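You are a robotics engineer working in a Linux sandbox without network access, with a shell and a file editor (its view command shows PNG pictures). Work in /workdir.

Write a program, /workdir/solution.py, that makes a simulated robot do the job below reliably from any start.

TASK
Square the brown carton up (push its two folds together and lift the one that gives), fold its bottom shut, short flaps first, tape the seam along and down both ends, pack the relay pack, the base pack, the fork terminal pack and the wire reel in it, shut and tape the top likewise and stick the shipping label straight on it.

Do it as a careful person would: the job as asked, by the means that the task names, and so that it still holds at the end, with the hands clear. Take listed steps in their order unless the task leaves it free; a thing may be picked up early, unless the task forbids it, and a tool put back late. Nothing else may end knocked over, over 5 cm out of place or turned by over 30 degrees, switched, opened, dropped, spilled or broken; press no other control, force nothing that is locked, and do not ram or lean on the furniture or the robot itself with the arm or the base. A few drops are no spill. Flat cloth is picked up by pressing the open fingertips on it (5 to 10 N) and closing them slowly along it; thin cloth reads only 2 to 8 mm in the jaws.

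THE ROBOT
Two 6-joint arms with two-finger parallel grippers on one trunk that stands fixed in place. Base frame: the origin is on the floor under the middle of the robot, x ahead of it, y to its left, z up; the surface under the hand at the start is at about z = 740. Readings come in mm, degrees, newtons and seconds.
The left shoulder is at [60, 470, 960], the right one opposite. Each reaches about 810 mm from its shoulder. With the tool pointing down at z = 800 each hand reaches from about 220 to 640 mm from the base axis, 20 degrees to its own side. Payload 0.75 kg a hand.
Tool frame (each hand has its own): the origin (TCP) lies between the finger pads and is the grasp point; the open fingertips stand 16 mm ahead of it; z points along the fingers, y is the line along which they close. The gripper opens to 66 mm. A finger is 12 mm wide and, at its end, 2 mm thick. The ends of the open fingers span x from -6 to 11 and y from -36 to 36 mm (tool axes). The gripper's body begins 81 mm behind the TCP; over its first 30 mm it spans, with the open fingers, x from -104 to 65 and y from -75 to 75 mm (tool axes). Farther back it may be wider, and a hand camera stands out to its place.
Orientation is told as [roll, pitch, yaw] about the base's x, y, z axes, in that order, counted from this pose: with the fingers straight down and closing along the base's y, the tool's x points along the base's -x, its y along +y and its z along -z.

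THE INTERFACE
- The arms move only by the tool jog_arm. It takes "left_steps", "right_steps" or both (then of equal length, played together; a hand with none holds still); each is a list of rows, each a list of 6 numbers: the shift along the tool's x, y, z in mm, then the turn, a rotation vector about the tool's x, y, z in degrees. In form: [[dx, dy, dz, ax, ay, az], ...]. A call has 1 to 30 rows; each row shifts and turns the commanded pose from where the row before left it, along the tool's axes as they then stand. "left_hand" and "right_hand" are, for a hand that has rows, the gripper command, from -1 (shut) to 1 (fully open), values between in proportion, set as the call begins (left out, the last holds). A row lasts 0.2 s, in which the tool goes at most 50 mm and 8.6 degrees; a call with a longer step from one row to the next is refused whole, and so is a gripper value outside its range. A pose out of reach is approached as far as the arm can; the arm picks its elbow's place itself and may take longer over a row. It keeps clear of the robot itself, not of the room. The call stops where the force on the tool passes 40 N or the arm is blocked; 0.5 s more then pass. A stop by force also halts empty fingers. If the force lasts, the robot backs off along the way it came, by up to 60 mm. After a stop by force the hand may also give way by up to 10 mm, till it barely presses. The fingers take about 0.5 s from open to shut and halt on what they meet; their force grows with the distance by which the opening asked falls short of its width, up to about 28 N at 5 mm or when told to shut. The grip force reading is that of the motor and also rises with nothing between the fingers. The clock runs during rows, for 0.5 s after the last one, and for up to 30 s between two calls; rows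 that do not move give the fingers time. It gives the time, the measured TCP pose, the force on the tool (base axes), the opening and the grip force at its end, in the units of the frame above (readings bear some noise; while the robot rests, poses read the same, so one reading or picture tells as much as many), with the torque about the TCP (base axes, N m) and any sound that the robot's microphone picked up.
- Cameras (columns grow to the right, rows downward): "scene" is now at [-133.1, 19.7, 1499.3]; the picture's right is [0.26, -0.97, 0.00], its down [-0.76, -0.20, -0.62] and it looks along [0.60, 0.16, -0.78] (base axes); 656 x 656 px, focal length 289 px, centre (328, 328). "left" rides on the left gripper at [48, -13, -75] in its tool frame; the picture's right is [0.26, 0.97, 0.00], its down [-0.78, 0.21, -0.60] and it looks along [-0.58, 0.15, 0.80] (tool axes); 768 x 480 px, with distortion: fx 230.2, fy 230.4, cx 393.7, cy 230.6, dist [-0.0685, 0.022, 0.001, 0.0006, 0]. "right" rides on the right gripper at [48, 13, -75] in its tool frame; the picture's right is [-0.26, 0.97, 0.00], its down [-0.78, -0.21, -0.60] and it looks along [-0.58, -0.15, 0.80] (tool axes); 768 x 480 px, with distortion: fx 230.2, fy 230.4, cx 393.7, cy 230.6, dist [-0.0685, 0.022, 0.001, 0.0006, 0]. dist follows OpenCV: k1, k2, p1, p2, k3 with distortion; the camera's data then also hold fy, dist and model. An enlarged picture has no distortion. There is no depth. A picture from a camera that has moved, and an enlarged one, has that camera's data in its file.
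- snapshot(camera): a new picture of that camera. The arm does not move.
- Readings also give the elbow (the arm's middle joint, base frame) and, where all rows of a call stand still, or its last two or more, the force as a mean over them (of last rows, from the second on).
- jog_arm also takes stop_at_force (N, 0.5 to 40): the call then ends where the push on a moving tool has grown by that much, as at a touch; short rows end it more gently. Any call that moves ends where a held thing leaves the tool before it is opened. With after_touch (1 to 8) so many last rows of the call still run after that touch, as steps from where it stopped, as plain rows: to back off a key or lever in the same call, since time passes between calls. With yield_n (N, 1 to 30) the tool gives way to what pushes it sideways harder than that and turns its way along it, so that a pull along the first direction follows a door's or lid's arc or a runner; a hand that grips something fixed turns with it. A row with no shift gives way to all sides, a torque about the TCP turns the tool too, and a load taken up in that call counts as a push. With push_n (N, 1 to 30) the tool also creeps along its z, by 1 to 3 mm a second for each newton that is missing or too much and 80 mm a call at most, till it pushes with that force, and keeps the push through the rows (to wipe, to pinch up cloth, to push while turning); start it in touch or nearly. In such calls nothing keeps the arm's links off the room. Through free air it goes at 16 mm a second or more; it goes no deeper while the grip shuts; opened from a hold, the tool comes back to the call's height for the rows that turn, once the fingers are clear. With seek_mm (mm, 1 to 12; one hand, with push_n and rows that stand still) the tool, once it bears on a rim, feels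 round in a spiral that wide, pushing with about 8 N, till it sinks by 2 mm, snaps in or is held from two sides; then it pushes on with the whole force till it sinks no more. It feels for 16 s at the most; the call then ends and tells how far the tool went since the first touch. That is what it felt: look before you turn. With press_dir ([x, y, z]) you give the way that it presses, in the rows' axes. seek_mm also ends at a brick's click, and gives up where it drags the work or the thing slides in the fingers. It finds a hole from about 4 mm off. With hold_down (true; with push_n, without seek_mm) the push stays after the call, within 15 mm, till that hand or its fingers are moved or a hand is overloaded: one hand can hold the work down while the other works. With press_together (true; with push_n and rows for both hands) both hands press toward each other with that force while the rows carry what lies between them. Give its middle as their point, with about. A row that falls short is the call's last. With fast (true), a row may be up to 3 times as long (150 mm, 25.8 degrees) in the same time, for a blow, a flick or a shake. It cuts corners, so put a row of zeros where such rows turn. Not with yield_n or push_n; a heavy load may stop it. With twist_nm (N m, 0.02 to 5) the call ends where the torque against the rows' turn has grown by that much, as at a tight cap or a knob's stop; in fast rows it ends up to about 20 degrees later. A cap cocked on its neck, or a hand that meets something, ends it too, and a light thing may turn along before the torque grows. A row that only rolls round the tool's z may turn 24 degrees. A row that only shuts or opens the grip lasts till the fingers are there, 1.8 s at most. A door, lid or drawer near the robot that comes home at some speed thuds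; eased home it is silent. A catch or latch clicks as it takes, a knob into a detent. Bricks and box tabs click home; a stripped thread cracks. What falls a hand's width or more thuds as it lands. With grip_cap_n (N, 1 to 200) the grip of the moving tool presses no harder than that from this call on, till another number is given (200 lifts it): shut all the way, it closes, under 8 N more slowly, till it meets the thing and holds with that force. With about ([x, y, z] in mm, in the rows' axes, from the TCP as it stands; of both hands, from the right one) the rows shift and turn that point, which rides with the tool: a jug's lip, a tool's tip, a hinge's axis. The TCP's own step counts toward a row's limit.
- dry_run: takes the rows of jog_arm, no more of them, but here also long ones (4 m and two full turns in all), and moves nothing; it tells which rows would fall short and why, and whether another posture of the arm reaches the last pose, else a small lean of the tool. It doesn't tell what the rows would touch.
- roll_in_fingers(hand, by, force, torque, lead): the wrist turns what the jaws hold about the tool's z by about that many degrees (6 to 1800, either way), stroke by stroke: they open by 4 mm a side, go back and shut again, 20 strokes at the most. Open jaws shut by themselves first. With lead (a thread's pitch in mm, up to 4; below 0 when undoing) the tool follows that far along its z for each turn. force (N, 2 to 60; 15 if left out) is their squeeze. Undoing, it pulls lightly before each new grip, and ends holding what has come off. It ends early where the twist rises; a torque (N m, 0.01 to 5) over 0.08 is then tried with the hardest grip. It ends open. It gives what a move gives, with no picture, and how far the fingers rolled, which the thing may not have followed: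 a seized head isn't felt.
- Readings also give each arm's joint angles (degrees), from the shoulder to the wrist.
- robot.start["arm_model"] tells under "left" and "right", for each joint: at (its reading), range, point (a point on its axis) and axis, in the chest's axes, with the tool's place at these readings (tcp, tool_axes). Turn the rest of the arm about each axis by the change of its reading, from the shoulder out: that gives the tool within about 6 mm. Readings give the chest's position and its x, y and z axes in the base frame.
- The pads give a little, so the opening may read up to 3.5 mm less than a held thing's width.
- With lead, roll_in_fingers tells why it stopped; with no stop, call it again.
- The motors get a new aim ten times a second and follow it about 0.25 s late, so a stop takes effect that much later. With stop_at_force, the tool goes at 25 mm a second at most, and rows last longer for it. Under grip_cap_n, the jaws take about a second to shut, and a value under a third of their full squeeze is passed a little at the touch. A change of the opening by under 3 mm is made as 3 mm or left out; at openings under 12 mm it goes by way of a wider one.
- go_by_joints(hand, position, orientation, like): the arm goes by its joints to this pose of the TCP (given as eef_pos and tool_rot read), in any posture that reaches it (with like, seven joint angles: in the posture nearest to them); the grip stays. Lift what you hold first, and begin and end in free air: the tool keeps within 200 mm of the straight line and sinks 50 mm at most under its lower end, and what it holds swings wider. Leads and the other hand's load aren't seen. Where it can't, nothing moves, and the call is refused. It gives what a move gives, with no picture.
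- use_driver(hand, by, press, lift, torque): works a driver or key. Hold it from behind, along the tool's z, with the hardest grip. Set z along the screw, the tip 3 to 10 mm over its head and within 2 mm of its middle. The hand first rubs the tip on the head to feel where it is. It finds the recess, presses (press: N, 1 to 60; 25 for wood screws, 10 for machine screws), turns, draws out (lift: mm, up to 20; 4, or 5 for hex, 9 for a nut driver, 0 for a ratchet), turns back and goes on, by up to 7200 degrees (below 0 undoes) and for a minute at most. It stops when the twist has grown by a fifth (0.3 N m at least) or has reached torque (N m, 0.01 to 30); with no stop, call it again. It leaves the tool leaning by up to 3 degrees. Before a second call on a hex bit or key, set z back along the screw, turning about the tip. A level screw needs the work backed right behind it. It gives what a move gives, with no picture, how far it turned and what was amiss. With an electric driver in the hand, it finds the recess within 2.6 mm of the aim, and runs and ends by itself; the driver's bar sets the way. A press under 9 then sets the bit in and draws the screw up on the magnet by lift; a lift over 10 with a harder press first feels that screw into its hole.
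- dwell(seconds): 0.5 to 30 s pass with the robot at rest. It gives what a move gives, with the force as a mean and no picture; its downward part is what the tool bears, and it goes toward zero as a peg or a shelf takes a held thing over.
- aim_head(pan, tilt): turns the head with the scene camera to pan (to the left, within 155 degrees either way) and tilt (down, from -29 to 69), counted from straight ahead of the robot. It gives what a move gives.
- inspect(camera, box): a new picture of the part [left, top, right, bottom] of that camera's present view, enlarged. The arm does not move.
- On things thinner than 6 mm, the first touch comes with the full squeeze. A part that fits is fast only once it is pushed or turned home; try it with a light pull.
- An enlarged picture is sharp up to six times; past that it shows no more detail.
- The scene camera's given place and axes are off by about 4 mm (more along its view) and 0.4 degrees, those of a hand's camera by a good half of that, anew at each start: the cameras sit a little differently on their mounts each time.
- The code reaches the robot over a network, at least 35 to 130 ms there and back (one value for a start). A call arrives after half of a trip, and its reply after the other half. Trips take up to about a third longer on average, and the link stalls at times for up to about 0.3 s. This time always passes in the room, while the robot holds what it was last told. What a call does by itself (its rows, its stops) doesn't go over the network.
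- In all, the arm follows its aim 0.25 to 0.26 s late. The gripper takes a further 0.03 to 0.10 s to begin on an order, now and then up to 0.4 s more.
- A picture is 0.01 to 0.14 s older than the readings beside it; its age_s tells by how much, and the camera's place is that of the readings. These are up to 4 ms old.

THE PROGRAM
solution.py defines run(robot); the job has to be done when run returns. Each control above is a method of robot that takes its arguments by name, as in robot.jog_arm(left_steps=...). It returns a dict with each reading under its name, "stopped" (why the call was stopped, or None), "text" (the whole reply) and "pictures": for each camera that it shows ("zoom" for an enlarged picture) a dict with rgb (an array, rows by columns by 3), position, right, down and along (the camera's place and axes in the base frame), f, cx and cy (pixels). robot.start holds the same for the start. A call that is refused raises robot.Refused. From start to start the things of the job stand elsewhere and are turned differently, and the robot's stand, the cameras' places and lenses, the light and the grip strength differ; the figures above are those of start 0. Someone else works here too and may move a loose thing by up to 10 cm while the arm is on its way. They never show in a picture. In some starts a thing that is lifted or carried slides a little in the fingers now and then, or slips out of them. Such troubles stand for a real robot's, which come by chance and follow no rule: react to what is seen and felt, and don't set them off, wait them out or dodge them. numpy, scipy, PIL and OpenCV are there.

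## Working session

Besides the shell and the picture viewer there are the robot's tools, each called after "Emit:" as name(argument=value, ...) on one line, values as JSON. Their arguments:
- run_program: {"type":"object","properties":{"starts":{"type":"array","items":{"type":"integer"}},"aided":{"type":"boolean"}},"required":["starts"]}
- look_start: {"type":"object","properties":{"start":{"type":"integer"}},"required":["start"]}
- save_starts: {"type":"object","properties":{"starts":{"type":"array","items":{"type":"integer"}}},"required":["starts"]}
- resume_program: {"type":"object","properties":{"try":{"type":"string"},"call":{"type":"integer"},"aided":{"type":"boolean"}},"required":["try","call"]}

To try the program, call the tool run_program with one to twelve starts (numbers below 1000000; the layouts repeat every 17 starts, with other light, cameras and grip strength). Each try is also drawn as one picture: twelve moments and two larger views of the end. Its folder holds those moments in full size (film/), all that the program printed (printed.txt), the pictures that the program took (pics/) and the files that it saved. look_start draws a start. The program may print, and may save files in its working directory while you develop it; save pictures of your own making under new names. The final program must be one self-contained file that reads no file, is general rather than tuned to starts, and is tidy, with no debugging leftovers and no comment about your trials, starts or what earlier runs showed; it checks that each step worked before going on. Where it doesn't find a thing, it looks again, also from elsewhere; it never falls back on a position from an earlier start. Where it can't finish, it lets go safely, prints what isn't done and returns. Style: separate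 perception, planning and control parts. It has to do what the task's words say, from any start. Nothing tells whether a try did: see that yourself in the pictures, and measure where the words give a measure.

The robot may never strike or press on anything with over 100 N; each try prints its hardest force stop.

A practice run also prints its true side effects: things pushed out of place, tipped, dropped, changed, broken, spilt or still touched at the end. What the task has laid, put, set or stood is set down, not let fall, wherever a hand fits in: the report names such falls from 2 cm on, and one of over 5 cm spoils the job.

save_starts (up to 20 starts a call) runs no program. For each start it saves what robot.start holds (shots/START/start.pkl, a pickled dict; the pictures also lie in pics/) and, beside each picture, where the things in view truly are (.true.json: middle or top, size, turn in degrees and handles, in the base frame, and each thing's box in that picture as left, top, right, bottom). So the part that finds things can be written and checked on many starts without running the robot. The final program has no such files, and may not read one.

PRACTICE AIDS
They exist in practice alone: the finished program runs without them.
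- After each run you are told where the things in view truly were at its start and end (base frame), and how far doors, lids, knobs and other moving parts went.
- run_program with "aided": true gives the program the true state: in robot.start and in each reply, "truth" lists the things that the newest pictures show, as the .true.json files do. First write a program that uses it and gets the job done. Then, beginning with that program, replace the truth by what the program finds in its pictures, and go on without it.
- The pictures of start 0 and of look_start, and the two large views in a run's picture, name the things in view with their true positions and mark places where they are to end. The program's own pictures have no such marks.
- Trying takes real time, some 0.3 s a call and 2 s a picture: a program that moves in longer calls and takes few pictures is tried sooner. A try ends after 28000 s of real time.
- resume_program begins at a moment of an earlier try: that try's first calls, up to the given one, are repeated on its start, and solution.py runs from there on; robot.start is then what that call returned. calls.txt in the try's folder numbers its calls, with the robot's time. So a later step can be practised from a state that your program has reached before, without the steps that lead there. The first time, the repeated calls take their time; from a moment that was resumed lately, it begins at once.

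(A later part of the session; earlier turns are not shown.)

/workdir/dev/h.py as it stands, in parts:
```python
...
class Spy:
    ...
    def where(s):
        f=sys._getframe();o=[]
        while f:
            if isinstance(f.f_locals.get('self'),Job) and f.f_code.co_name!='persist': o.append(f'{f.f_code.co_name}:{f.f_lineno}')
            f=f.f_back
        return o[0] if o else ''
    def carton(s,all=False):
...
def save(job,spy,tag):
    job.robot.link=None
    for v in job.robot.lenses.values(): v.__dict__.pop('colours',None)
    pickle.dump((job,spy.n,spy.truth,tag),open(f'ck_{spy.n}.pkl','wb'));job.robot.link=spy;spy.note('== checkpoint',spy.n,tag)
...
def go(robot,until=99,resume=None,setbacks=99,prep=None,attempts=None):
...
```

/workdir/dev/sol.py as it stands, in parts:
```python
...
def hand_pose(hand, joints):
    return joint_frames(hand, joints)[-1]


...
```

```bash
cd /workdir; ls runs/125_start266 | head -30; sed -E 's/ l\[[^]]*\] o[0-9]+ F\[[^]]*\]//; s/ q\[[^]]*\]//; s/ C\[.*t[0-9]+//; s/ fb=.*rb=[0-9]+//' runs/125_start266/log.txt | cut -c1-150 | sed -n '15,90p'
```

```text
calls.txt
ck_276.pkl
film
film.png
log.txt
pics
printed.txt
solution.py
v
289 t633 jog_ take_gun:2259  r[ 484 -623    0] o55 F[ 0  0 -1]
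290 t634 jog_ take_gun:2259  r[ 485 -623    1] o55 F[-9  4  7]
291 t635 jog_ take_gun:2259  r[ 484 -623    0] o55 F[0 0 4]
292 t636 jog_ take_gun:2259  r[ 484 -624    0] o56 F[-9  2 14]
293 t637 jog_ take_gun:2259  r[ 485 -624    0] o56 F[0 0 9]
294 t638 jog_ take_gun:2260  r[ 483 -623    9] o55 F[ 2 -2 -5]
295 t639 jog_ take_gun:2260  r[ 485 -624   12] o55 F[ 0  0 -1]
296 t641 jog_ take_gun:2262  r[ 483 -624   12] o22 F[-2  0  0]
297 t642 jog_ take_gun:2262  r[ 483 -624   12] o22 F[-2  0  0]
298 t644 jog_ take_gun:2262  r[ 484 -625   12] o22 F[-3  0  1]
299 t645 jog_ take_gun:2264  r[ 486 -623   36] o22 F[-1  1 -9] rol[ 472 -395 -209] TRUE[ 487 -386 -153] d1 lean81/9
300 t646 jog_ take_gun:2264  r[ 486 -623   61] o22 F[ 0  0 -9] rol[ 472 -394 -185] TRUE[ 484 -386 -150] d0 lean75/14
301 t647 jog_ take_gun:2264  r[ 486 -623   84] o22 F[ 0  0 -9] rol[ 473 -396 -161] TRUE[ 480 -390 -150] d0 lean68/19
302 t648 jog_ take_gun:2264  r[ 487 -623  108] o22 F[ 0  1 -8] rol[ 474 -394 -137] TRUE[ 473 -393 -149] d0 lean61/24
303 t650 jog_ take_gun:2264  r[ 486 -622  122] o22 F[  0   0 -10] rol[ 471 -394 -124] TRUE[ 466 -394 -144] d1 lean58/27
304 t650 jog_ take_gun:2264  r[ 486 -622  122] o22 F[ 3 -1 -5] rol[ 472 -395 -124] TRUE[ 468 -397 -142] d0 lean58/27
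305 t652 jog_ take_gun:2265  r[ 485 -622  122] o22 F[ 0  0 -6] rol[ 471 -395 -125] TRUE[ 467 -397 -142] d-0 lean58/27
306 t652 jog_ take_gun:2265  r[ 485 -623  122] o22 F[ 0  0 -6] rol[ 471 -396 -125] TRUE[ 467 -397 -143] d0 lean58/27
307 t654 jog_ take_gun:2268  r[ 486 -623  169] o22 F[  0   0 -10] rol[ 472 -396  -77] TRUE[ 468 -396  -95] d0 lean58/26
308 t655 jog_ take_gun:2268  r[ 487 -622  201] o22 F[  0   0 -10] rol[ 472 -394  -45] TRUE[ 467 -394  -64] d1 lean58/27
309 t656 jog_ take_gun:2268  r[ 487 -623  202] o22 F[ 6 -2 -3] rol[ 473 -395  -43] TRUE[ 468 -394  -62] d1 lean58/27
310 t657 jog_ show_gun:2284  r[ 453 -568  212] o22 F[11 -4 -3] rol[ 430 -380  -37] TRUE[ 427 -378  -54] d0 lean58/31
311 t658 jog_ show_gun:2284  r[ 425 -515  220] o22 F[10 -3 -2] rol[ 388 -360  -33] TRUE[ 384 -355  -51] d0 lean56/34
312 t659 jog_ show_gun:2284  r[ 399 -466  233] o22 F[ 9 -2 -2] rol[ 347 -342  -26] TRUE[ 342 -334  -44] d1 lean53/35
313 t660 jog_ show_gun:2284  r[ 376 -421  247] o22 F[ 8  0 -2] rol[ 305 -322  -19] TRUE[ 302 -313  -36] d0 lean49/33
314 t662 jog_ show_gun:2284  r[ 354 -383  264] o22 F[ 8 -1  0] rol[ 263 -306  -13] TRUE[ 261 -295  -28] d1 lean44/30
315 t663 jog_ show_gun:2284  r[ 335 -349  285] o22 F[ 8 -1  0] rol[ 221 -288   -7] TRUE[ 221 -274  -20] d1 lean36/27
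316 t664 jog_ show_gun:2284  r[ 319 -322  309] o22 F[6 0 0] rol[ 178 -269   -1] TRUE[ 179 -252  -12] d1 lean27/23
317 t665 jog_ show_gun:2284  r[ 305 -300  331] o22 F[ 0 -1 -9] rol[ 132 -250    2] TRUE[ 134 -233   -8] d1 lean18/18
318 t666 jog_ show_gun:2284  r[ 300 -289  356] o22 F[ 0 -1 -9] rol[  93 -233    9] TRUE[  95 -217    1] d1 lean9/10
319 t668 jog_ show_gun:2284  r[ 296 -283  374] o22 F[ 2  1 -4] rol[  49 -213   16] TRUE[  54 -195    9] d1 lean1/1
320 t669 jog_ show_gun:2284  r[ 294 -285  383] o22 F[5 3 0] rol[   7 -194   23] TRUE[  14 -174   17] d1 lean-5/-10
321 t670 jog_ show_gun:2284  r[ 293 -287  384] o22 F[3 4 1] rol[  -8 -186   26] TRUE[  -1 -170   19] d1 lean-6/-15
322 t671 jog_ show_gun:2284  r[ 293 -288  383] o22 F[ 2  0 -4] rol[  -8 -187   25] TRUE[  -3 -169   19] d1 lean-6/-15
323 t671 insp seen_hold:2281  
   fit tape gun in the hand [9.9 0.1 1.7 3.9 5.6 0.6] 0.71 0.87
324 t672 jog_ show_gun:2284  r[ 291 -288  389] o22 F[ -4  -2 -10] rol[  -9 -186   22] TRUE[  -7 -181   26] d1 lean-2/-16
325 t674 jog_ show_gun:2284  r[ 291 -286  391] o22 F[-2  0 -6] rol[ -10 -188   24] TRUE[ -10 -182   27] d-0 lean-2/-16
326 t674 insp seen_hold:2281  
   fit tape gun in the hand [ 0.9  0.8  0.1 -0.1 -0.  -0.2] 0.74 0.90
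327 t675 jog_ run_tape:2298  r[ 290 -279  433] o22 F[ -5   1 -10] rol[ -10 -189   65] TRUE[ -11 -185   69] d0 lean-2/-1
328 t676 jog_ run_tape:2298  r[ 290 -277  438] o22 F[-2  0 -7] rol[ -11 -189   70] TRUE[ -11 -184   73] d1 lean-1/0
329 t677 jog_ show_gun:2284  r[ 346 -233  429] o22 F[ -6  -3 -11] rol[  21 -138   64] TRUE[  21 -135   68] d0 lean0/4
330 t678 jog_ show_gun:2284  r[ 396 -189  424] o22 F[ -8  -4 -10] rol[ 58 -84  59] TRUE[ 56 -79  63] d0 lean-0/6
331 t680 jog_ show_gun:2284  r[ 441 -152  422] o22 F[-11  -5 -11] rol[ 96 -33  55] TRUE[ 96 -29  58] d1 lean-0/7
332 t681 jog_ show_gun:2284  r[ 469 -129  420] o22 F[-9 -4 -9] rol[121   1  52] TRUE[120   4  56] d0 lean-1/7
333 t682 jog_ show_gun:2284  r[ 468 -129  420] o22 F[ -7  -4 -11] rol[120   1  52] TRUE[120   3  56] d0 lean-1/7
334 t682 insp seen_hold:2281  
   fit tape gun in the hand [ 0.4  1.  -0.4 -0.1 -0.1  0. ] 0.78 0.94
335 t683 jog_ lay_strip:2308  r[ 487 -141  413] o22 F[15  7  2] rol[140  -2  45] TRUE[140   2  49] d1 lean-2/0
336 t684 jog_ lay_strip:2308  r[ 487 -142  412] o22 F[-5 -2 -9] rol[139  -4  44] TRUE[138  -1  49] d0 lean-1/0
337 t686 jog_ roll:2332  r[ 488 -142  390] o22 F[15  6  1] rol[140  -2  22] TRUE[139   0  27] d0 lean-1/0
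338 t687 jog_ roll:2332  r[ 488 -142  355] o22 F[12  6  0] rol[141  -3 -13] TRUE[141   0  -9] d0 lean-1/0
339 t688 jog_ roll:2332  r[ 486 -143  326] o22 F[1 0 1] rol[141  -4 -41] TRUE[140  -1 -38] d0 lean-1/0
340 t689 jog_ roll:2332  r[ 486 -143  323] o22 F[ 0  0 -4] rol[140  -3 -45] TRUE[142   2 -41] d1 lean-2/0
341 t690 jog_ roll:2333  r[ 487 -143  321] o22 F[-4 -3 -5] rol[141  -4 -47] TRUE[141  -1 -43] d1 lean-1/0
342 t691 jog_ roll:2336  r[ 472 -136  319] o22 F[16  4 -2] rol[118  -3 -48] TRUE[130   0 -47] d4 lean-0/0
343 t692 jog_ roll:2336  r[ 464 -133  319] o23 F[15  2 -2] rol[107  -3 -47] TRUE[130   3 -48] d7 lean-1/0
344 t693 jog_ roll:2336  r[ 464 -133  319] o23 F[12  3 -1] rol[107  -3 -47] TRUE[130   2 -48] d7 lean-1/0
345 t694 jog_ roll:2338  r[ 451 -130  322] o25 F[16  2 -3] rol[ 93  -2 -44] TRUE[129   0 -46] d11 lean-0/-0 heard: rip
346 t696 jog_ roll:2338  r[ 450 -129  336] o25 F[  4  -1 -10] rol[ 91  -2 -30] TRUE[130   0 -32] d12 lean0/-0 heard: rip
347 t697 jog_ roll:2338  r[ 450 -129  352] o25 F[  4  -1 -11] rol[ 91  -2 -14] TRUE[129   0 -16] d12 lean0/-0
348 t698 jog_ roll:2338  r[ 449 -128  364] o25 F[  3  -2 -10] rol[90 -1 -2] TRUE[130  -2  -4] d12 lean1/-0
349 t699 jog_ roll:2338  r[ 449 -128  364] o25 F[ 5  0 -3] rol[90  0 -1] TRUE[129   1  -4] d12 lean0/0
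350 t700 jog_ roll:2340  r[ 466 -133  363] o23 F[-9 -4 -8] rol[112  -1  -4] TRUE[131  -3  -6] d6 lean1/0
351 t701 jog_ roll:2340  r[ 480 -138  369] o22 F[-11  -4 -10] rol[132  -3   2] TRUE[134  -5   1] d1 lean1/0
352 t702 jog_ roll:2340  r[ 478 -138  386] o22 F[-10  -5 -10] rol[131  -3  18] TRUE[133  -5  17] d1 lean1/0
353 t703 jog_ roll:2340  r[ 479 -139  400] o22 F[-12  -6 -12] rol[131  -4  33] TRUE[131  -5  32] d1 lean1/0
354 t705 jog_ roll:2340  r[ 478 -139  401] o22 F[ -7  -3 -10] rol[130  -5  34] TRUE[130  -4  33] d1 lean0/0
355 t706 jog_ show_gun:2284  r[ 471 -129  415] o22 F[-13  -6 -12] rol[122   0  47] TRUE[123  -1  46] d1 lean0/6
356 t707 jog_ show_gun:2284  r[ 470 -128  417] o22 F[ 1  0 -2] rol[122   1  50] TRUE[122   1  49] d1 lean-0/7
357 t707 insp seen_hold:2281  
   fit tape gun in the hand [ 4.6  0.4  0.3 -0.3 -1.5  0.2] 0.73 0.86
358 t709 jog_ lay_strip:2313  r[ 445 -149  418] o22 F[12  5  1] rol[118   2  47] TRUE[119   2  48] d1 lean-8/4
359 t710 jog_ lay_strip:2313  r[ 413 -164  414] o22 F[10  4  0] rol[116   1  46] TRUE[119   2  46] d1 lean-14/1
360 t711 jog_ lay_strip:2313  r[ 378 -169  405] o22 F[9 3 0] rol[116   0  43] TRUE[115   2  45] d0 lean-18/-0
```

```bash
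cd /workdir; sed -E 's/ l\[[^]]*\] o[0-9]+ F\[[^]]*\]//; s/ C\[.*t[0-9]+//; s/ fb=.*rb=[0-9]+//' runs/125_start266/log.txt | cut -c1-170 | sed -n '91,112p'
```

```text
361 t712 jog_ lay_strip:2313  r[ 347 -163  395] o22 F[7 4 0] rol[111   1  42] q[70 22 71] TRUE[113  -9  38] d1 lean-17/-2
362 t714 jog_ lay_strip:2313  r[ 323 -151  382] o22 F[6 4 0] rol[109   1  40] q[79  9 57] TRUE[112  -9  37] d1 lean-17/-0
363 t715 jog_ lay_strip:2313  r[ 304 -132  375] o22 F[-3 -5 -4] rol[107   2  43] q[82 -4 50] TRUE[109  -6  42] d1 lean-14/0
364 t716 jog_ lay_strip:2313  r[ 289 -108  362] o22 F[-2 -8 -7] rol[105   1  43] q[ 92 -18  35] TRUE[106 -10  41] d0 lean-7/-0
365 t717 jog_ lay_strip:2313  r[280 -77 348] o22 F[ 0 -8 -7] rol[104   2  44] q[ 99 -31  24] TRUE[104  -9  43] d-0 lean1/-2
366 t718 jog_ lay_strip:2313  r[280 -74 345] o22 F[ 1 -3 -4] rol[104   1  43] q[100 -32  23] TRUE[105  -9  43] d-0 lean2/-2
367 t720 jog_ roll:2332  r[280 -75 346] o22 F[ 0 -2 -4] rol[104   0  43] q[100 -33  23] TRUE[106 -11  45] d0 lean2/-3
368 t720 jog_ roll:2332  r[280 -75 346] o22 F[ 1 -3 -4] rol[104   0  43] q[100 -33  23] TRUE[106 -11  45] d0 lean2/-3
369 t721 jog_ roll:2333  r[279 -73 347] o22 F[ 0 -2 -5] rol[100   2  43] q[100 -33  23] TRUE[102 -10  43] d-0 lean2/-3
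370 t723 jog_ roll:2333  r[278 -74 346] o22 F[ 1  3 -3] rol[99  1 41] q[100 -33  23] TRUE[100 -11  41] d0 lean2/-4
371 t724 jog_ roll:2336  r[274 -74 326] o22 F[0 1 2] rol[90 -1 15] q[ 97 -33  31] TRUE[ 90 -13  14] d-0 lean2/-5
372 t725 jog_ roll:2336  r[273 -71 315] o22 F[1 1 6] rol[89  2  6] q[ 93 -32  35] TRUE[ 98 -10  15] d3 lean1/-4
373 t726 jog_ roll:2336  r[272 -71 312] o22 F[0 2 0] rol[88  2  2] q[ 93 -32  36] TRUE[ 99 -12  15] d5 lean1/-5
374 t727 jog_ roll:2338  r[267 -71 307] o23 F[ 1 -3  1] rol[83  0 -4] q[ 92 -33  38] TRUE[ 98 -13  15] d7 lean1/-5
375 t728 jog_ roll:2338  r[252 -66 304] o23 F[ 0 -7  0] rol[66 -2 -7] q[ 93 -37  39] TRUE[ 83 -15  14] d8 lean1/-5
376 t730 jog_ roll:2338  r[240 -62 304] o23 F[ 0 -8  0] rol[54 -2 -7] q[ 94 -39  39] TRUE[ 71 -16  14] d8 lean1/-6
377 t731 jog_ roll:2338  r[238 -62 305] o23 F[ 0  0 -1] rol[51 -1 -7] q[ 94 -39  39] TRUE[ 69 -14  14] d8 lean1/-5
378 t732 jog_ lay_strip:2316  r[265 -70 332] o22 F[  0   0 -10] rol[83  0 24] q[ 99 -34  28] TRUE[ 86 -13  26] d1 lean2/-4
379 t733 jog_ lay_strip:2316  r[276 -72 344] o22 F[ 0  2 -8] rol[96  2 39] q[101 -33  23] TRUE[ 98 -11  39] d0 lean2/-3
380 t734 jog_ lay_strip:2316  r[276 -72 345] o22 F[-1  1 -4] rol[96  2 39] q[101 -33  24] TRUE[ 98 -10  38] d-0 lean2/-4
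381 t735 jog_ show_gun:2284  r[ 287 -106  362] o22 F[1 8 0] rol[100   2  40] q[ 93 -19  36] TRUE[102  -8  38] d1 lean-7/-1
382 t736 jog_ show_gun:2284  r[ 302 -132  376] o22 F[3 8 0] rol[102   3  43] q[83 -5 50] TRUE[104  -7  37] d0 lean-14/-1
```

```bash
cd /workdir; ls runs/125_start266/pics | tail -12; ls runs/125_start266/pics | wc -l; sed -n '/^def fit_held_gun/,/^def /p' src/35_finding.py; sed -n '/^def fit_shape/,/^def /p' src/30_perception.py; grep -n "^def \|^class \|    def " src/30_perception.py src/55_eyes.py
```

```text
323_zoom.json
323_zoom.png
329_zoom.json
329_zoom.png
370_zoom.json
370_zoom.png
373_zoom.json
373_zoom.png
381_zoom.json
381_zoom.png
405_zoom.json
405_zoom.png
14
def fit_held_gun(view, rough):
    layer = Layer(view.evidence("red", "orange"),
                  lambda values: view.pixels(place(rough @ shift(-50) @ from_step(values) @ shift(50), GUN_WITH_TAPE)))
    fit = fit_outlines([layer], np.zeros(6), (8, 3, 10, 6, 8, 2), (120, 80, *WIDE_REACHES))
    return rough @ shift(-50) @ from_step(require(fit, "tape gun in the hand", 0.35, 0.6)) @ shift(50)


def spot_sleeve(view, near_edge):
src/30_perception.py:11:def ramp(values, zero, one):
src/30_perception.py:15:def camera_pose(picture):
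src/30_perception.py:20:def sample(image, pixels, outside=0):
src/30_perception.py:24:class View:
src/30_perception.py:27:    def __init__(self, picture, camera, cast=None):
src/30_perception.py:34:    def table_colours(self):
src/30_perception.py:45:    def pixels(self, points, camera=None):
src/30_perception.py:49:    def rays(self, pixels):
src/30_perception.py:53:    def points(self, pixels, height):
src/30_perception.py:59:    def colours(self):
src/30_perception.py:83:    def evidence(self, *wanted, hiding=("dark",)):
src/30_perception.py:90:def card_evidence(view, near_edge):
src/30_perception.py:98:def silhouette(polygons, size):
src/30_perception.py:105:def outline_points(outline, polygons):
src/30_perception.py:110:def trace(polygons, size, spacing=6):
src/30_perception.py:127:def profiles(evidence, outline, points, reach):
src/30_perception.py:134:def find_edges(evidence, outline, points, reach):
src/30_perception.py:148:def judge(layers, values):
src/30_perception.py:161:def fit_outlines(layers, guess, spread, reaches=(40, 25, 15, 8, 5, 5), noise=4.0):
src/30_perception.py:185:def slide_to_match(view, evidence, shape, spot, within):
src/30_perception.py:200:def best_match(view, evidence, shape, spots, within):
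src/30_perception.py:204:def fit_on_table(view, evidence, shape, spot):
src/30_perception.py:209:def calibrate(scene, spot, sightings, mounts, near_edge):
src/30_perception.py:211:    def corrected(values):
src/30_perception.py:216:    def polygons(view, name, joints, values):
src/55_eyes.py:1:class Eyes:
src/55_eyes.py:6:    def __init__(self, robot):
src/55_eyes.py:10:    def overview(self):
src/55_eyes.py:13:    def close_up(self, pose, shape, margin, camera="scene"):
src/55_eyes.py:17:    def find(self, fit, spot, expected):
src/55_eyes.py:19:        def look():
src/55_eyes.py:30:    def item_near(self, name, carton, pose, camera="scene"):
src/55_eyes.py:34:    def item(self, name, gun, carton=None, expected=None):
src/55_eyes.py:39:    def is_item_at(self, name, carton, pose, hand):
src/55_eyes.py:47:    def fed_label(self, expected=None):
src/55_eyes.py:50:    def lying_gun(self, expected=None):
src/55_eyes.py:53:    def sleeve(self, expected=None):
src/55_eyes.py:54:        def fit(rough):
src/55_eyes.py:59:    def bench(self, sleeve):
src/55_eyes.py:64:    def view_of(self, carton):
src/55_eyes.py:67:    def carton(self, expected):
src/55_eyes.py:71:    def is_label_fed(self, label):
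```

```bash
cd /workdir; cat > solution.py <<'EOF'
import sys;sys.path.insert(0,'/workdir/dev')
import h
from h import *
def prep(job,spy):
    inner=Spy.__getattr__
    def ga(s,name):
        f=inner(s,name)
        if name!='jog_arm': return f
        def g(**k):
            r=f(**k)
            if job.robot.arms['right'].contact.any() and 'right_steps' in k and s.where().split(':')[0] in ('roll','show_gun','lay_strip'):
                p=inner(s,'snapshot')(camera='right')['pictures']['right'];Image.fromarray(p['rgb']).save(f'p_{s.n}.png')
                P=hand_pose('right',np.delete(r['right_joint angles'],2)+job.robot.arms['right'].offset)
                pickle.dump((p,P,job.hold,job.robot.mounts,job.robot.lenses['right'].cast,dict(s.truth),job.carton.rim),open(f'p_{s.n}.pkl','wb'))
            return r
        return g
    Spy.__getattr__=ga
def run(robot): h.go(robot,until=8,setbacks=2,resume=('123_start266',276),prep=prep,attempts=2)
EOF
```

```text
(no output)
```

Emit:
resume_program(try="123_start266", call=276, aided=true)

```text
start 266: the program ran to its end; ended at 936 s after 181 calls; force stops 0; side effects: none; picture: runs/126_start266/film.png
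truly, at the start (base frame, mm): brown carton middle [383.0, -163.0, 742.0], turned -88.0 degrees; relay pack middle [385.0, 180.0, 759.0], turned -170.0 degrees; brown carton inside top [338.0, -165.0, 818.0], turned -88.0 degrees; base pack middle [305.0, 193.0, 757.0], turned -1.0 degrees; fork terminal pack middle [342.0, 51.0, 755.0], turned -112.0 degrees; wire reel middle [492.0, 17.0, 758.0], turned 99.0 degrees; shipping label middle [509.0, 136.0, 815.0], turned -75.0 degrees; brown carton left wall middle [382.0, -128.0, 748.0], turned to 2.0 degrees (shut 90.0, open 0.0); brown carton left bottom flap middle [297.0, -131.0, 748.0], turned to 0.0 degrees (shut 90.0, open 0.0); brown carton front bottom flap middle [294.0, -166.0, 742.0], turned to 0.0 degrees (shut 90.0, open 0.0); brown carton left top flap middle [467.0, -126.0, 748.0], turned to 0.0 degrees (shut 90.0, open 0.0); brown carton front top flap middle [472.0, -161.0, 742.0], turned to 0.0 degrees (shut 90.0, open 0.0); brown carton back wall middle [387.0, -313.0, 751.0], turned to 178.0 degrees (shut 90.0, open 0.0); brown carton back bottom flap middle [298.0, -316.0, 751.0], turned to 0.0 degrees (shut 90.0, open 0.0); brown carton back top flap middle [476.0, -311.0, 751.0], turned to 0.0 degrees (shut 90.0, open 0.0); label feeder middle [534.0, 143.0, 777.0], turned -75.0 degrees
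truly, at the end (base frame, mm): brown carton middle [294.0, -176.0, 866.0], turned -17.0 degrees; relay pack middle [388.0, 311.0, 759.0], turned -91.0 degrees; brown carton inside top [317.0, -103.0, 911.0], turned -17.0 degrees; base pack middle [286.0, 312.0, 757.0], turned -91.0 degrees; fork terminal pack middle [483.0, 311.0, 755.0], turned -91.0 degrees; wire reel middle [564.0, 312.0, 758.0], turned -170.0 degrees; shipping label middle [509.0, 136.0, 815.0], turned -75.0 degrees; red tape gun middle [517.0, -606.0, 769.0], turned 13.0 degrees; brown carton front bottom flap middle [306.0, -140.0, 917.0], turned to 90.5 degrees (shut 90.0, open 0.0); brown carton right bottom flap middle [389.0, -124.0, 911.0], turned to 93.1 degrees (shut 90.0, open 0.0)
truly, parts that move: brown carton left wall turns from 90 (shut) to 0 (open) degrees: 2 at the start, 2 to 88.8 on the way, 88.8 at the end; brown carton left bottom flap turns from 90 (shut) to 0 (open) degrees: 0 at the start, 0 to 97 on the way, 94.6 at the end; brown carton front bottom flap turns from 90 (shut) to 0 (open) degrees: 0 at the start, 0 to 90.6 on the way, 90.5 at the end; brown carton left top flap turns from 90 (shut) to 0 (open) degrees: 0 at the start, 0 to 0 on the way, -0 at the end; brown carton front top flap turns from 90 (shut) to 0 (open) degrees: 0 at the start, 0 to 6.5 on the way, 2.1 at the end; brown carton back wall turns from 90 (shut) to 0 (open) degrees: 178 at the start, 91.2 to 178 on the way, 91.2 at the end; brown carton back bottom flap turns from 90 (shut) to 0 (open) degrees: 0 at the start, 0 to 90.5 on the way, 90.4 at the end; brown carton back top flap turns from 90 (shut) to 0 (open) degrees: 0 at the start, -0.8 to 0.8 on the way, 0.8 at the end
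GAVE UP taping the bottom it did not come out right
8:276,362, end 457 401s
```

```bash
cd /workdir; grep -E "roll:|lay_strip|show_gun" runs/126_start266/log.txt | grep jog | sed -E 's/ l\[[^]]*\] o[0-9]+ F\[[^]]*\]//; s/ q\[[^]]*\]//; s/ C\[.*t[0-9]+//; s/ fb=.*rb=[0-9]+//; s/ r\[[^]]*\]//; s/ F\[[^]]*\]//' | cut -c1-120; ls runs/126_start266/p_*.png | xargs -n1 basename | tr '\n' ' '
```

```text
291 t651 jog_ show_gun:2284  o22 rol[  50 -211   17] TRUE[  54 -193   10] d1 lean1/1
293 t654 jog_ show_gun:2284  o22 rol[  -6 -187   25] TRUE[   2 -167   20] d1 lean-7/-14
296 t656 jog_ show_gun:2284  o22 rol[  -9 -187   22] TRUE[  -6 -182   24] d1 lean-2/-15
300 t662 jog_ show_gun:2284  o22 rol[121   1  53] TRUE[119   6  56] d0 lean-2/7
303 t664 jog_ lay_strip:2308  o22 rol[139  -1  45] TRUE[139   4  48] d0 lean-2/1
305 t668 jog_ roll:2332  o22 rol[141  -1 -47] TRUE[139   5 -43] d0 lean-2/1
307 t669 jog_ roll:2333  o22 rol[140  -4 -49] TRUE[140   2 -45] d0 lean-1/0
309 t671 jog_ roll:2336  o23 rol[107  -3 -45] TRUE[130   2 -47] d7 lean-1/0
311 t675 jog_ roll:2338  o25 rol[90 -2 -2] TRUE[131  -2  -5] d12 lean1/-1 heard: rip
313 t679 jog_ roll:2340  o22 rol[131  -5  36] TRUE[131  -6  35] d0 lean1/-0
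315 t681 jog_ show_gun:2284  o22 rol[121  -1  50] TRUE[124  -2  49] d1 lean1/7
318 t688 jog_ lay_strip:2313  o22 rol[103   1  44] TRUE[103  -1  45] d-0 lean1/-1
320 t690 jog_ roll:2332  o22 rol[103   1  44] TRUE[103  -1  44] d-0 lean1/-1
322 t691 jog_ roll:2333  o22 rol[100   2  42] TRUE[100   1  43] d0 lean1/-1
324 t694 jog_ roll:2336  o22 rol[91  6  5] TRUE[99  1 14] d3 lean-0/-2 heard: snap, rip
326 t697 jog_ roll:2338  o23 rol[55  3 -1] TRUE[68 -3 15] d6 lean0/-3 heard: rip
328 t702 jog_ lay_strip:2320 
329 t703 jog_ roll:2336  o23 rol[54  6 -2] TRUE[67 -3 15] d6 lean0/-3
331 t710 jog_ roll:2338  o24 rol[-113    0  -11] TRUE[-95 -14  15] d9 lean1/-6 heard: rip, snap
333 t712 jog_ roll:2338  o24 rol[-115    0  -10] TRUE[-96 -14  15] d9 lean1/-6
335 t715 jog_ roll:2332  o22 rol[-139    3  -12] TRUE[-144  -17  -17] d-2 lean1/-6
337 t716 jog_ roll:2333  o22 rol[-140    2  -15] TRUE[-144  -16  -19] d-1 lean1/-6
339 t719 jog_ roll:2336  o23 rol[-117    0   -9] TRUE[-124  -21  -18] d-3 lean2/-7
341 t722 jog_ roll:2338  o23 rol[-111    1  -35] TRUE[-124  -24  -50] d-5 lean2/-8
343 t727 jog_ roll:2340  o23 rol[-135    2   51] TRUE[-149  -21   35] d-5 lean2/-6
345 t729 jog_ lay_strip:2323 
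348 t737 jog_ lay_strip:2325  o23 rol[37  4 71] TRUE[ 21 -20  57] d-6 lean3/-6
385 t816 jog_ show_gun:2284  o22 rol[  51 -212   17] TRUE[  56 -198   11] d1 lean1/1
387 t818 jog_ show_gun:2284  o22 rol[  -8 -185   27] TRUE[  -2 -171   21] d1 lean-6/-14
390 t821 jog_ show_gun:2284  o22 rol[ -10 -187   24] TRUE[  -9 -181   27] d0 lean-2/-15
394 t826 jog_ show_gun:2284  o22 rol[119   3  52] TRUE[118   7  57] d0 lean-2/8
397 t829 jog_ lay_strip:2308  o22 rol[140   3  45] TRUE[140   7  49] d0 lean-1/1
399 t832 jog_ roll:2332  o22 rol[139   3 -45] TRUE[138   7 -41] d0 lean-2/1
401 t834 jog_ roll:2333  o22 rol[139   0 -47] TRUE[139   5 -43] d1 lean-1/1
403 t836 jog_ roll:2336  o23 rol[107   1 -48] TRUE[130   5 -48] d7 lean-1/0
405 t840 jog_ roll:2338  o25 rol[91  1 -3] TRUE[129   3  -5] d11 lean0/0 heard: rip, rip
407 t844 jog_ roll:2340  o22 rol[129  -1  34] TRUE[129   0  33] d1 lean0/1
409 t846 jog_ show_gun:2284  o22 rol[120   0  51] TRUE[120   1  49] d1 lean0/7
412 t853 jog_ lay_strip:2313  o22 rol[103   1  44] TRUE[102   4  44] d-0 lean1/0
414 t854 jog_ roll:2332  o22 rol[103   2  44] TRUE[103   5  45] d0 lean1/0
416 t856 jog_ roll:2333  o22 rol[100   3  42] TRUE[100   6  43] d0 lean0/0
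418 t858 jog_ roll:2333  o22 rol[99  3 41] TRUE[97  3 40] d-0 lean1/-1
420 t860 jog_ roll:2336  o22 rol[87  6  3] TRUE[95  5 15] d4 lean-1/-2 heard: rip
422 t864 jog_ roll:2338  o23 rol[55  2 -4] TRUE[68  5 15] d7 lean0/-1 heard: rip
424 t868 jog_ lay_strip:2320 
425 t870 jog_ roll:2336  o23 rol[51  2 -8] TRUE[68 -1 16] d8 lean0/-2
427 t877 jog_ roll:2338  o24 rol[-110   -1  -17] TRUE[-89 -14  14] d11 lean1/-5 heard: rip, snap
429 t878 jog_ roll:2338  o24 rol[-122   -1  -17] TRUE[-101  -13   15] d11 lean1/-5
431 t882 jog_ roll:2332  o23 rol[-139    4  -11] TRUE[-149  -17  -22] d-4 lean1/-6
433 t883 jog_ roll:2333  o23 rol[-141    4  -15] TRUE[-150  -17  -25] d-3 lean2/-6
435 t885 jog_ roll:2336  o23 rol[-114    1  -12] TRUE[-125  -22  -24] d-4 lean2/-8
437 t888 jog_ roll:2338  o23 rol[-110    3  -34] TRUE[-126  -22  -51] d-6 lean2/-7
439 t894 jog_ roll:2340  o23 rol[-136    4   50] TRUE[-153  -21   32] d-6 lean3/-7
441 t896 jog_ lay_strip:2323 
444 t904 jog_ lay_strip:2325  o23 rol[35  3 67] TRUE[ 18 -20  54] d-6 lean4/-6
p_292.png p_294.png p_297.png p_301.png p_304.png p_306.png p_308.png p_310.png p_312.png p_314.png p_316.png p_319.png p_321.png p_323.png p_325.png p_327.png p_330.png p_332.png p_334.png p_336.png p_338.png p_340.png p_342.png p_344.png p_349.png p_386.png p_388.png p_391.png p_395.png p_398.png p_400.png p_402.png p_404.png p_406.png p_408.png p_410.png p_413.png p_415.png p_417.png p_419.png p_421.png p_423.png p_426.png p_428.png p_430.png p_432.png p_434.png p_436.png p_438.png p_440.png p_445.png 
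```

```bash
cd /workdir; python3 -c "
from PIL import Image
ims=[Image.open(f'runs/126_start266/p_{n}.png') for n in (321,330,332,342)]
W=Image.new('RGB',(1536,960))
for i,m in enumerate(ims): W.paste(m,(768*(i%2),480*(i//2)))
W.save('v/a.png')"
```

```text
(no output)
```

View /workdir/v/a.png

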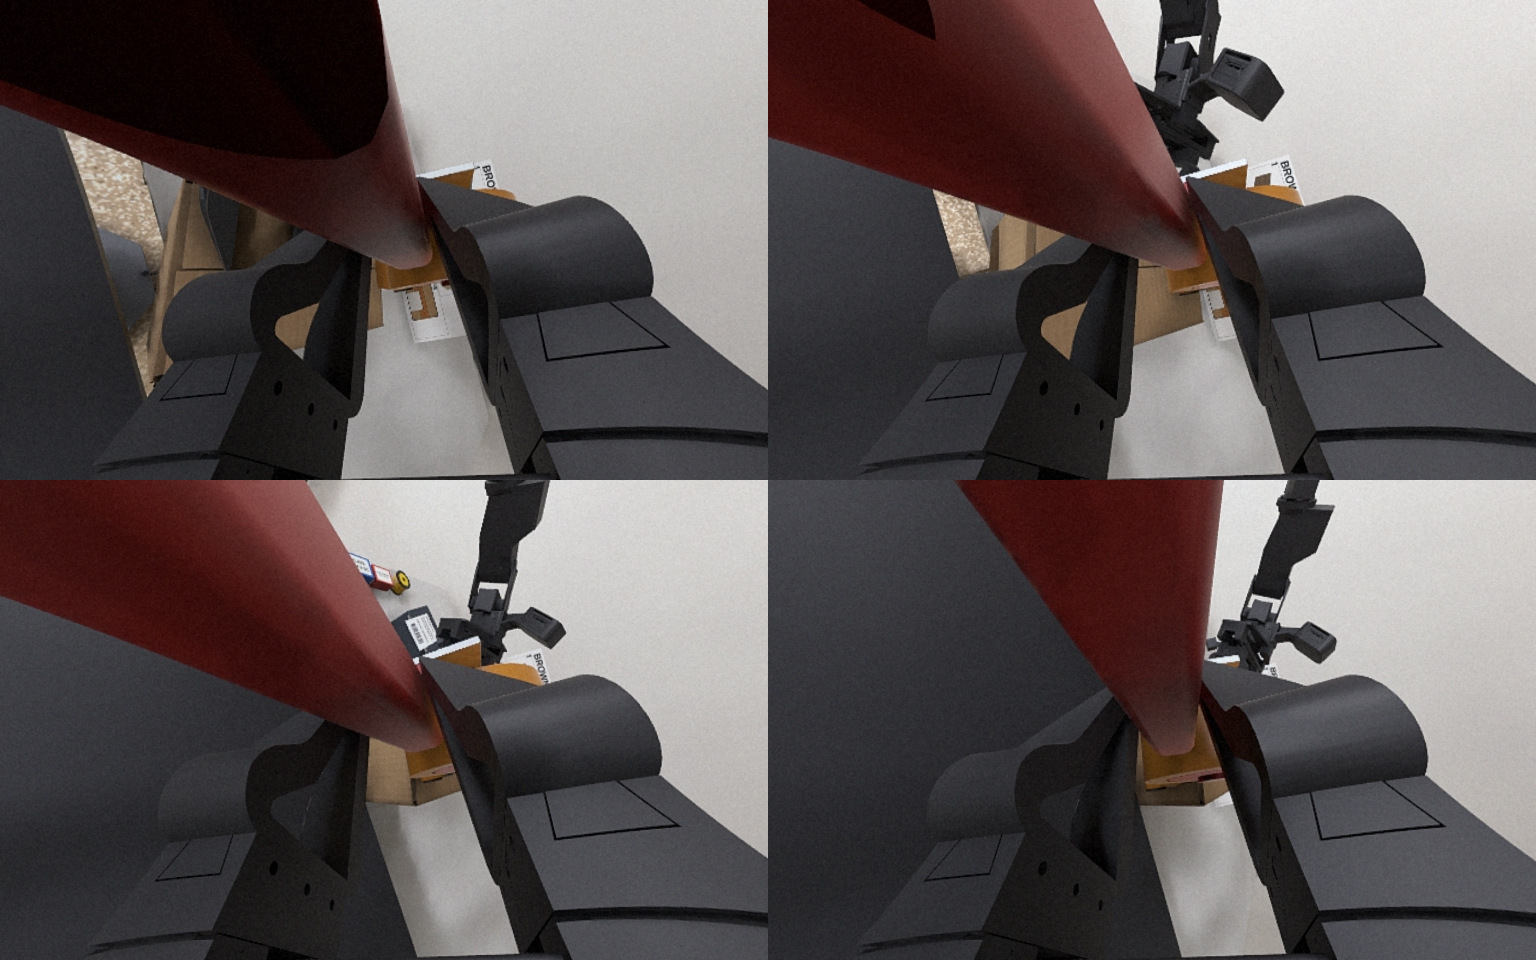

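```bash
cd /workdir; cat > dev/tz.py <<'EOF'
"""depth and deflection on the top against the pivot"""
import sys,re,glob,numpy as np
rows=[]
for f in sorted(sum((glob.glob(f'/workdir/runs/{p}_*/log.txt') for p in sys.argv[1:]),[])):
    runs=[]
    for l in open(f):
        if 'take_gun' in l and (not runs or runs[-1]): runs.append([])
        m=re.search(r' (roll):(\d+).* r\[[^]]*\] o(\d+).*rol\[([^]]*)\].*TRUE\[([^]]*)\] d(\S+) lean(\S+)',l)
        if m and runs:
            e,t=[list(map(int,x.split())) for x in m.group(4,5)];h=''.join(w[0] for w in re.findall('rip|snap|thud',l));R=runs[-1]
            if R and R[-1][0]==m[2]: h=R.pop()[4]+h
            R.append((m[2],e,t,float(m[6]),h))
    for r in runs:
        if not r: continue
        L=sorted({int(x[0]) for x in r})[-3:];q=[x for x in r if int(x[0]) in L]
        if len(q)<10: continue
        rows.append((q[6][3],f[14:26],q[1][1][0],[q[k][1][2] for k in (3,4,5,6)],[int(q[k][3]) for k in (3,4,5,6)],q[6][2][1]-q[6][1][1]-(q[4][2][1]-q[4][1][1]),q[6][2][1],q[3][4]+q[4][4],q[5][4]+q[6][4],''.join(x[4] for x in q[7:])))
for r in sorted(rows): print(*r[1:])
EOF
python3 dev/tz.py 118 119 120 123 126 | awk '{print}' | cut -c4-
```

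```text
_start232 106 [7, 5, 2, -11] [2, 3, 4, -1] -5 -9 rr rrrrr r
_start230 112 [12, 11, 7, 6] [1, 1, 2, 3] -4 -2 rr rrrrr rr
_start233 108 [7, 6, 3, 3] [1, 2, 3, 3] -3 -1 rr rrrrr rr
_start229 101 [7, 5, 3, 0] [2, 2, 3, 3] 1 1 rr rrrrr rr
_start246 106 [9, 7, 4, 2] [1, 2, 3, 3] 1 -1 rr rrrrr rr
_start247 113 [11, 9, 6, 4] [1, 1, 3, 3] -3 -1 rr rrrrr rr
_start215 105 [7, 6, 4, 3] [3, 3, 4, 4] -1 4 rr rrrrr rr
_start228 109 [9, 9, 5, 5] [2, 3, 4, 4] -1 -1 rr rrrrr rr
_start229 101 [6, 3, 2, -1] [2, 4, 4, 4] 0 3 rr rrrrr rr
_start230 108 [9, 8, 4, 0] [2, 2, 4, 4] -4 -2 rr rrrrr rr
_start232 106 [7, 6, 3, 3] [3, 3, 4, 4] -2 -1 rr rrrrr rr
_start233 113 [8, 6, 4, 1] [1, 2, 3, 4] -4 -2 rr rrrrr rr
_start240 108 [8, 7, 3, 3] [2, 3, 4, 4] -5 -1 rr rrrrr rr
_start242 103 [9, 8, 4, 3] [2, 2, 3, 4] -2 -1 rr rrrrr rr
_start242 108 [7, 6, 3, 0] [2, 2, 3, 4] 0 0 rrr rrrrr rr
_start243 93 [5, 3, 1, -2] [3, 3, 4, 4] 2 7 rr rrrrr rr
_start243 98 [6, 3, 1, -1] [2, 3, 3, 4] 4 4 rr rrrrr rr
_start246 104 [8, 6, 3, 1] [2, 2, 4, 4] 2 1 rr rrrrr rr
_start247 109 [9, 8, 3, 2] [2, 2, 3, 4] -4 -1 rr rrrrr rr
_start263 97 [8, 4, 3, 1] [3, 3, 4, 4] 1 2 rr rrrrr rr
_start270 108 [8, 7, 3, 4] [2, 3, 4, 4] -1 3 rr rrrrr rr
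_start272 106 [8, 7, 3, 1] [1, 2, 3, 4] -3 -2 rr rrrr rr
_start272 114 [7, 6, 3, 2] [2, 2, 4, 4] 0 3 rr rrrrr rr
_start216 106 [6, 4, 2, 0] [3, 3, 5, 5] 0 0 rr rrrrr rr
_start217 93 [8, 4, 2, -1] [2, 4, 5, 5] 1 1 rr rrrrr rr
_start227 104 [7, 6, 4, 2] [3, 3, 4, 5] -3 1 rr rrrrr rr
_start234 110 [9, 9, 3, 1] [2, 3, 5, 5] 0 0 rr rrrrr rr
_start235 103 [7, 5, 1, -2] [2, 3, 4, 5] 6 7 rr rrrrr rr
_start229 102 [9, 7, 2, -3] [2, 3, 5, 5] 1 5 rr rrrrr rr
_start240 107 [8, 6, 4, 2] [2, 3, 4, 5] 1 5 rr rrrrr rr
_start245 104 [6, 3, 2, 0] [3, 4, 4, 5] -2 -2 rr rrrrr rr
_start248 103 [9, 8, 5, 5] [3, 3, 5, 5] 1 3 rr rrrrr rr
_start250 107 [7, 5, 3, 0] [2, 3, 4, 5] -5 -5 rr rrrrr rr
_start263 98 [8, 6, 3, -2] [2, 3, 4, 5] 1 1 rr rrrrr rr
_start265 107 [8, 8, 5, 5] [3, 3, 4, 5] -2 5 rr rrrrr rr
_start268 103 [9, 7, 3, 1] [2, 3, 4, 5] 0 0 rr rrrrr rr
_start268 105 [8, 5, 2, -1] [2, 3, 4, 5] 2 2 rr rrrrr rr
_start270 109 [5, 4, 3, 1] [3, 4, 4, 5] 1 3 rr rrrrr rr
_start271 105 [7, 5, 2, 0] [2, 3, 4, 5] 0 3 rr rrrrr rr
_start271 105 [7, 7, 4, 1] [3, 3, 4, 5] 3 4 rr rrrrr rr
_start274 108 [8, 6, 4, 2] [3, 3, 4, 5] -2 3 rr rrrrr rr
_start274 108 [8, 7, 4, 4] [2, 3, 4, 5] -2 3 rr rrrrr rr
_start205 90 [6, 2, -2, -7] [3, 4, 5, 6] 2 8 rr rrrrr rr
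_start205 91 [2, -3, -3, -9] [3, 5, 6, 6] 1 2 rr rrrrr r
_start216 108 [8, 6, 1, -1] [3, 4, 5, 6] -7 1 rrr rrrrr rr
_start220 102 [7, 5, 3, 0] [3, 4, 5, 6] 5 7 rr rrrrr rrr
_start227 103 [9, 7, 3, 1] [3, 4, 5, 6] 3 9 rr rrrrr rrr
_start205 92 [4, 0, -2, -6] [2, 4, 4, 6] 1 2 rr rrrrr rr
_start234 109 [8, 7, 3, 0] [3, 4, 5, 6] -3 2 rr rrrrr rr
_start235 104 [7, 5, 2, -2] [3, 3, 4, 6] 0 4 rr rrrrr rr
_start244 102 [6, 1, 1, -3] [3, 5, 5, 6] -4 1 rr rrrrr rr
_start245 103 [7, 3, 0, -3] [2, 4, 5, 6] 0 -1 rr rrrrr r
_start249 99 [6, 2, 0, -3] [2, 4, 4, 6] -4 -4 rr rrr 
_start249 102 [6, 3, 1, -3] [2, 3, 4, 6] 5 7 rr rrrrr rr
_start264 98 [7, 3, 0, -4] [3, 4, 5, 6] -3 -1 rr rrrrr rr
_start265 110 [8, 7, 3, 1] [3, 4, 5, 6] 0 3 rr rrrrr rr
_start267 105 [8, 6, 3, 1] [3, 4, 4, 6] 4 4 rr rrrrr rr
_start215 105 [6, 3, 0, -2] [3, 4, 6, 7] -1 6 rr rrrrr rr
_start217 96 [6, 3, 0, -4] [3, 5, 5, 7] 4 10 rr rrrrr rr
_start218 90 [5, -2, -4, -8] [4, 6, 6, 7] 3 9 rr rrrrr rr
_start218 95 [4, -1, -1, -6] [3, 5, 6, 7] 0 1 rr rrrrr r
_start219 100 [5, 1, -2, -7] [3, 5, 6, 7] -3 0 rr rrrrr rr
_start219 100 [8, 5, 0, -2] [3, 5, 7, 7] -3 3 rr rrrrr rr
_start220 103 [5, 3, 3, 4] [4, 7, 7, 7] 2 16 rr rrrrr 
_start205 92 [6, 2, -2, -6] [3, 4, 5, 7] 3 -4 srr rrrrr rr
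_start205 92 [6, 2, -2, -5] [3, 5, 6, 7] 1 -1 rr rrrrr rr
_start220 105 [5, 2, 0, -3] [4, 5, 6, 7] 1 3 rr rrrrr r
_start220 105 [6, 3, 0, -2] [4, 5, 6, 7] 2 2 rr rrrrr rr
_start228 107 [6, 4, 1, -2] [4, 3, 5, 7] 0 0 rr rrrrr r
_start231 100 [6, 4, 1, 0] [4, 6, 6, 7] -2 7 rr rrrrr rr
_start236 98 [7, 5, 2, -2] [4, 4, 5, 7] 4 7 rr rrrrr rr
_start236 99 [7, 4, 1, -1] [4, 5, 6, 7] 2 6 rr rrrrr rr
_start237 92 [7, 5, 1, -3] [4, 5, 6, 7] 4 4 rr rrrrr rr
_start244 98 [7, 4, 2, -2] [3, 5, 5, 7] 2 2 rr rrrrr rr
_start248 106 [8, 6, 1, 0] [3, 4, 6, 7] 0 1 rrr rrrrr rr
_start249 101 [4, 0, 0, -4] [3, 4, 4, 7] -1 2 rr rrrrr r
_start250 109 [4, 2, -1, -5] [3, 4, 5, 7] -2 -1 rr rrrrr rr
_start264 98 [6, 1, -1, -6] [4, 5, 6, 7] -5 -5 srr rrrrr 
_start267 104 [6, 3, 0, -4] [3, 4, 5, 7] 0 -1 rr rrrrr rr
_start268 100 [7, 4, 1, -4] [3, 4, 5, 7] -8 -14 rr rs 
_start269 94 [5, 1, -1, -5] [3, 6, 6, 7] 2 -1 rr rrrrr rr
_start273 85 [5, -1, -2, -8] [3, 5, 6, 7] 1 -3 rr rrrrr rr
_start206 95 [5, 0, -1, -6] [3, 5, 6, 8] -2 1 rr rrrrr rr
_start213 99 [7, 4, 1, -3] [5, 6, 7, 8] -6 -2 rr rrrrr r
_start213 100 [8, 4, 1, -6] [4, 5, 6, 8] -2 -1 rr rrrrr rr
_start231 99 [6, 4, 0, -2] [4, 4, 6, 8] 0 0 rr rrrrr rr
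_start241 94 [5, 0, -2, -7] [4, 7, 7, 8] -3 -3 rr rrrrr rr
_start264 96 [4, -1, -2, -8] [4, 6, 6, 8] -7 -9 rr rrrrr r
_start266 90 [5, 0, -2, -8] [3, 5, 6, 8] -5 -6 srr rs rr
_start269 98 [6, 2, 0, -4] [4, 5, 6, 8] -1 -3 rr rrrrr rr
_start273 86 [2, -4, -5, -12] [4, 7, 6, 8] -7 -12 srr rs rr
_start273 89 [4, -3, -4, -10] [3, 6, 6, 8] 0 -1 rr rrrrr rr
_start206 95 [5, -1, -3, -8] [3, 5, 6, 9] -5 -2 rr rrrrr rr
_start214 95 [6, 0, -3, -7] [4, 7, 8, 9] -2 2 rr rrrrr rr
_start237 90 [3, -2, -2, -7] [5, 6, 7, 9] 0 1 rr rrrrr rr
_start241 89 [3, -3, -4, -8] [5, 7, 8, 9] -3 0 rr rrrrr rrsr
_start241 89 [4, -1, -2, -10] [5, 7, 7, 9] -4 -10 rr rrs 
_start266 87 [6, 0, -2, -9] [2, 5, 6, 9] -10 -3 rr rrr r
_start266 89 [3, -3, -5, -12] [4, 6, 7, 9] -18 -8 rr rs rrr
_start266 90 [5, -2, -4, -10] [4, 6, 7, 9] -3 -2 rr rrrrr r
_start266 93 [4, -2, -4, -9] [4, 6, 7, 9] -3 -6 rr rrrrr r
_start266 90 [5, -1, -2, -10] [3, 6, 6, 9] -8 -14 srr rs 
_start214 93 [4, 0, -3, -6] [5, 7, 8, 10] -3 1 rr rrrrr rrsr
_start266 87 [2, -6, -7, -16] [4, 7, 7, 10] -8 -7 rr rr r
_start266 91 [3, -5, -6, -13] [4, 7, 8, 10] -5 -8 srr rs r
_start266 91 [4, -3, -5, -13] [4, 7, 8, 10] -7 -5 rr rrrr sr
_start266 91 [3, -4, -8, -17] [4, 7, 8, 11] -15 -13 rr rs 
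_start241 89 [2, -4, -5, -14] [5, 8, 8, 12] -9 -13 rr rs 
_start241 95 [1, -6, -6, -15] [6, 8, 9, 12] -4 -12 rr s 
_start266 92 [2, -6, -7, -19] [4, 8, 8, 12] -18 -15 rr rs 
```

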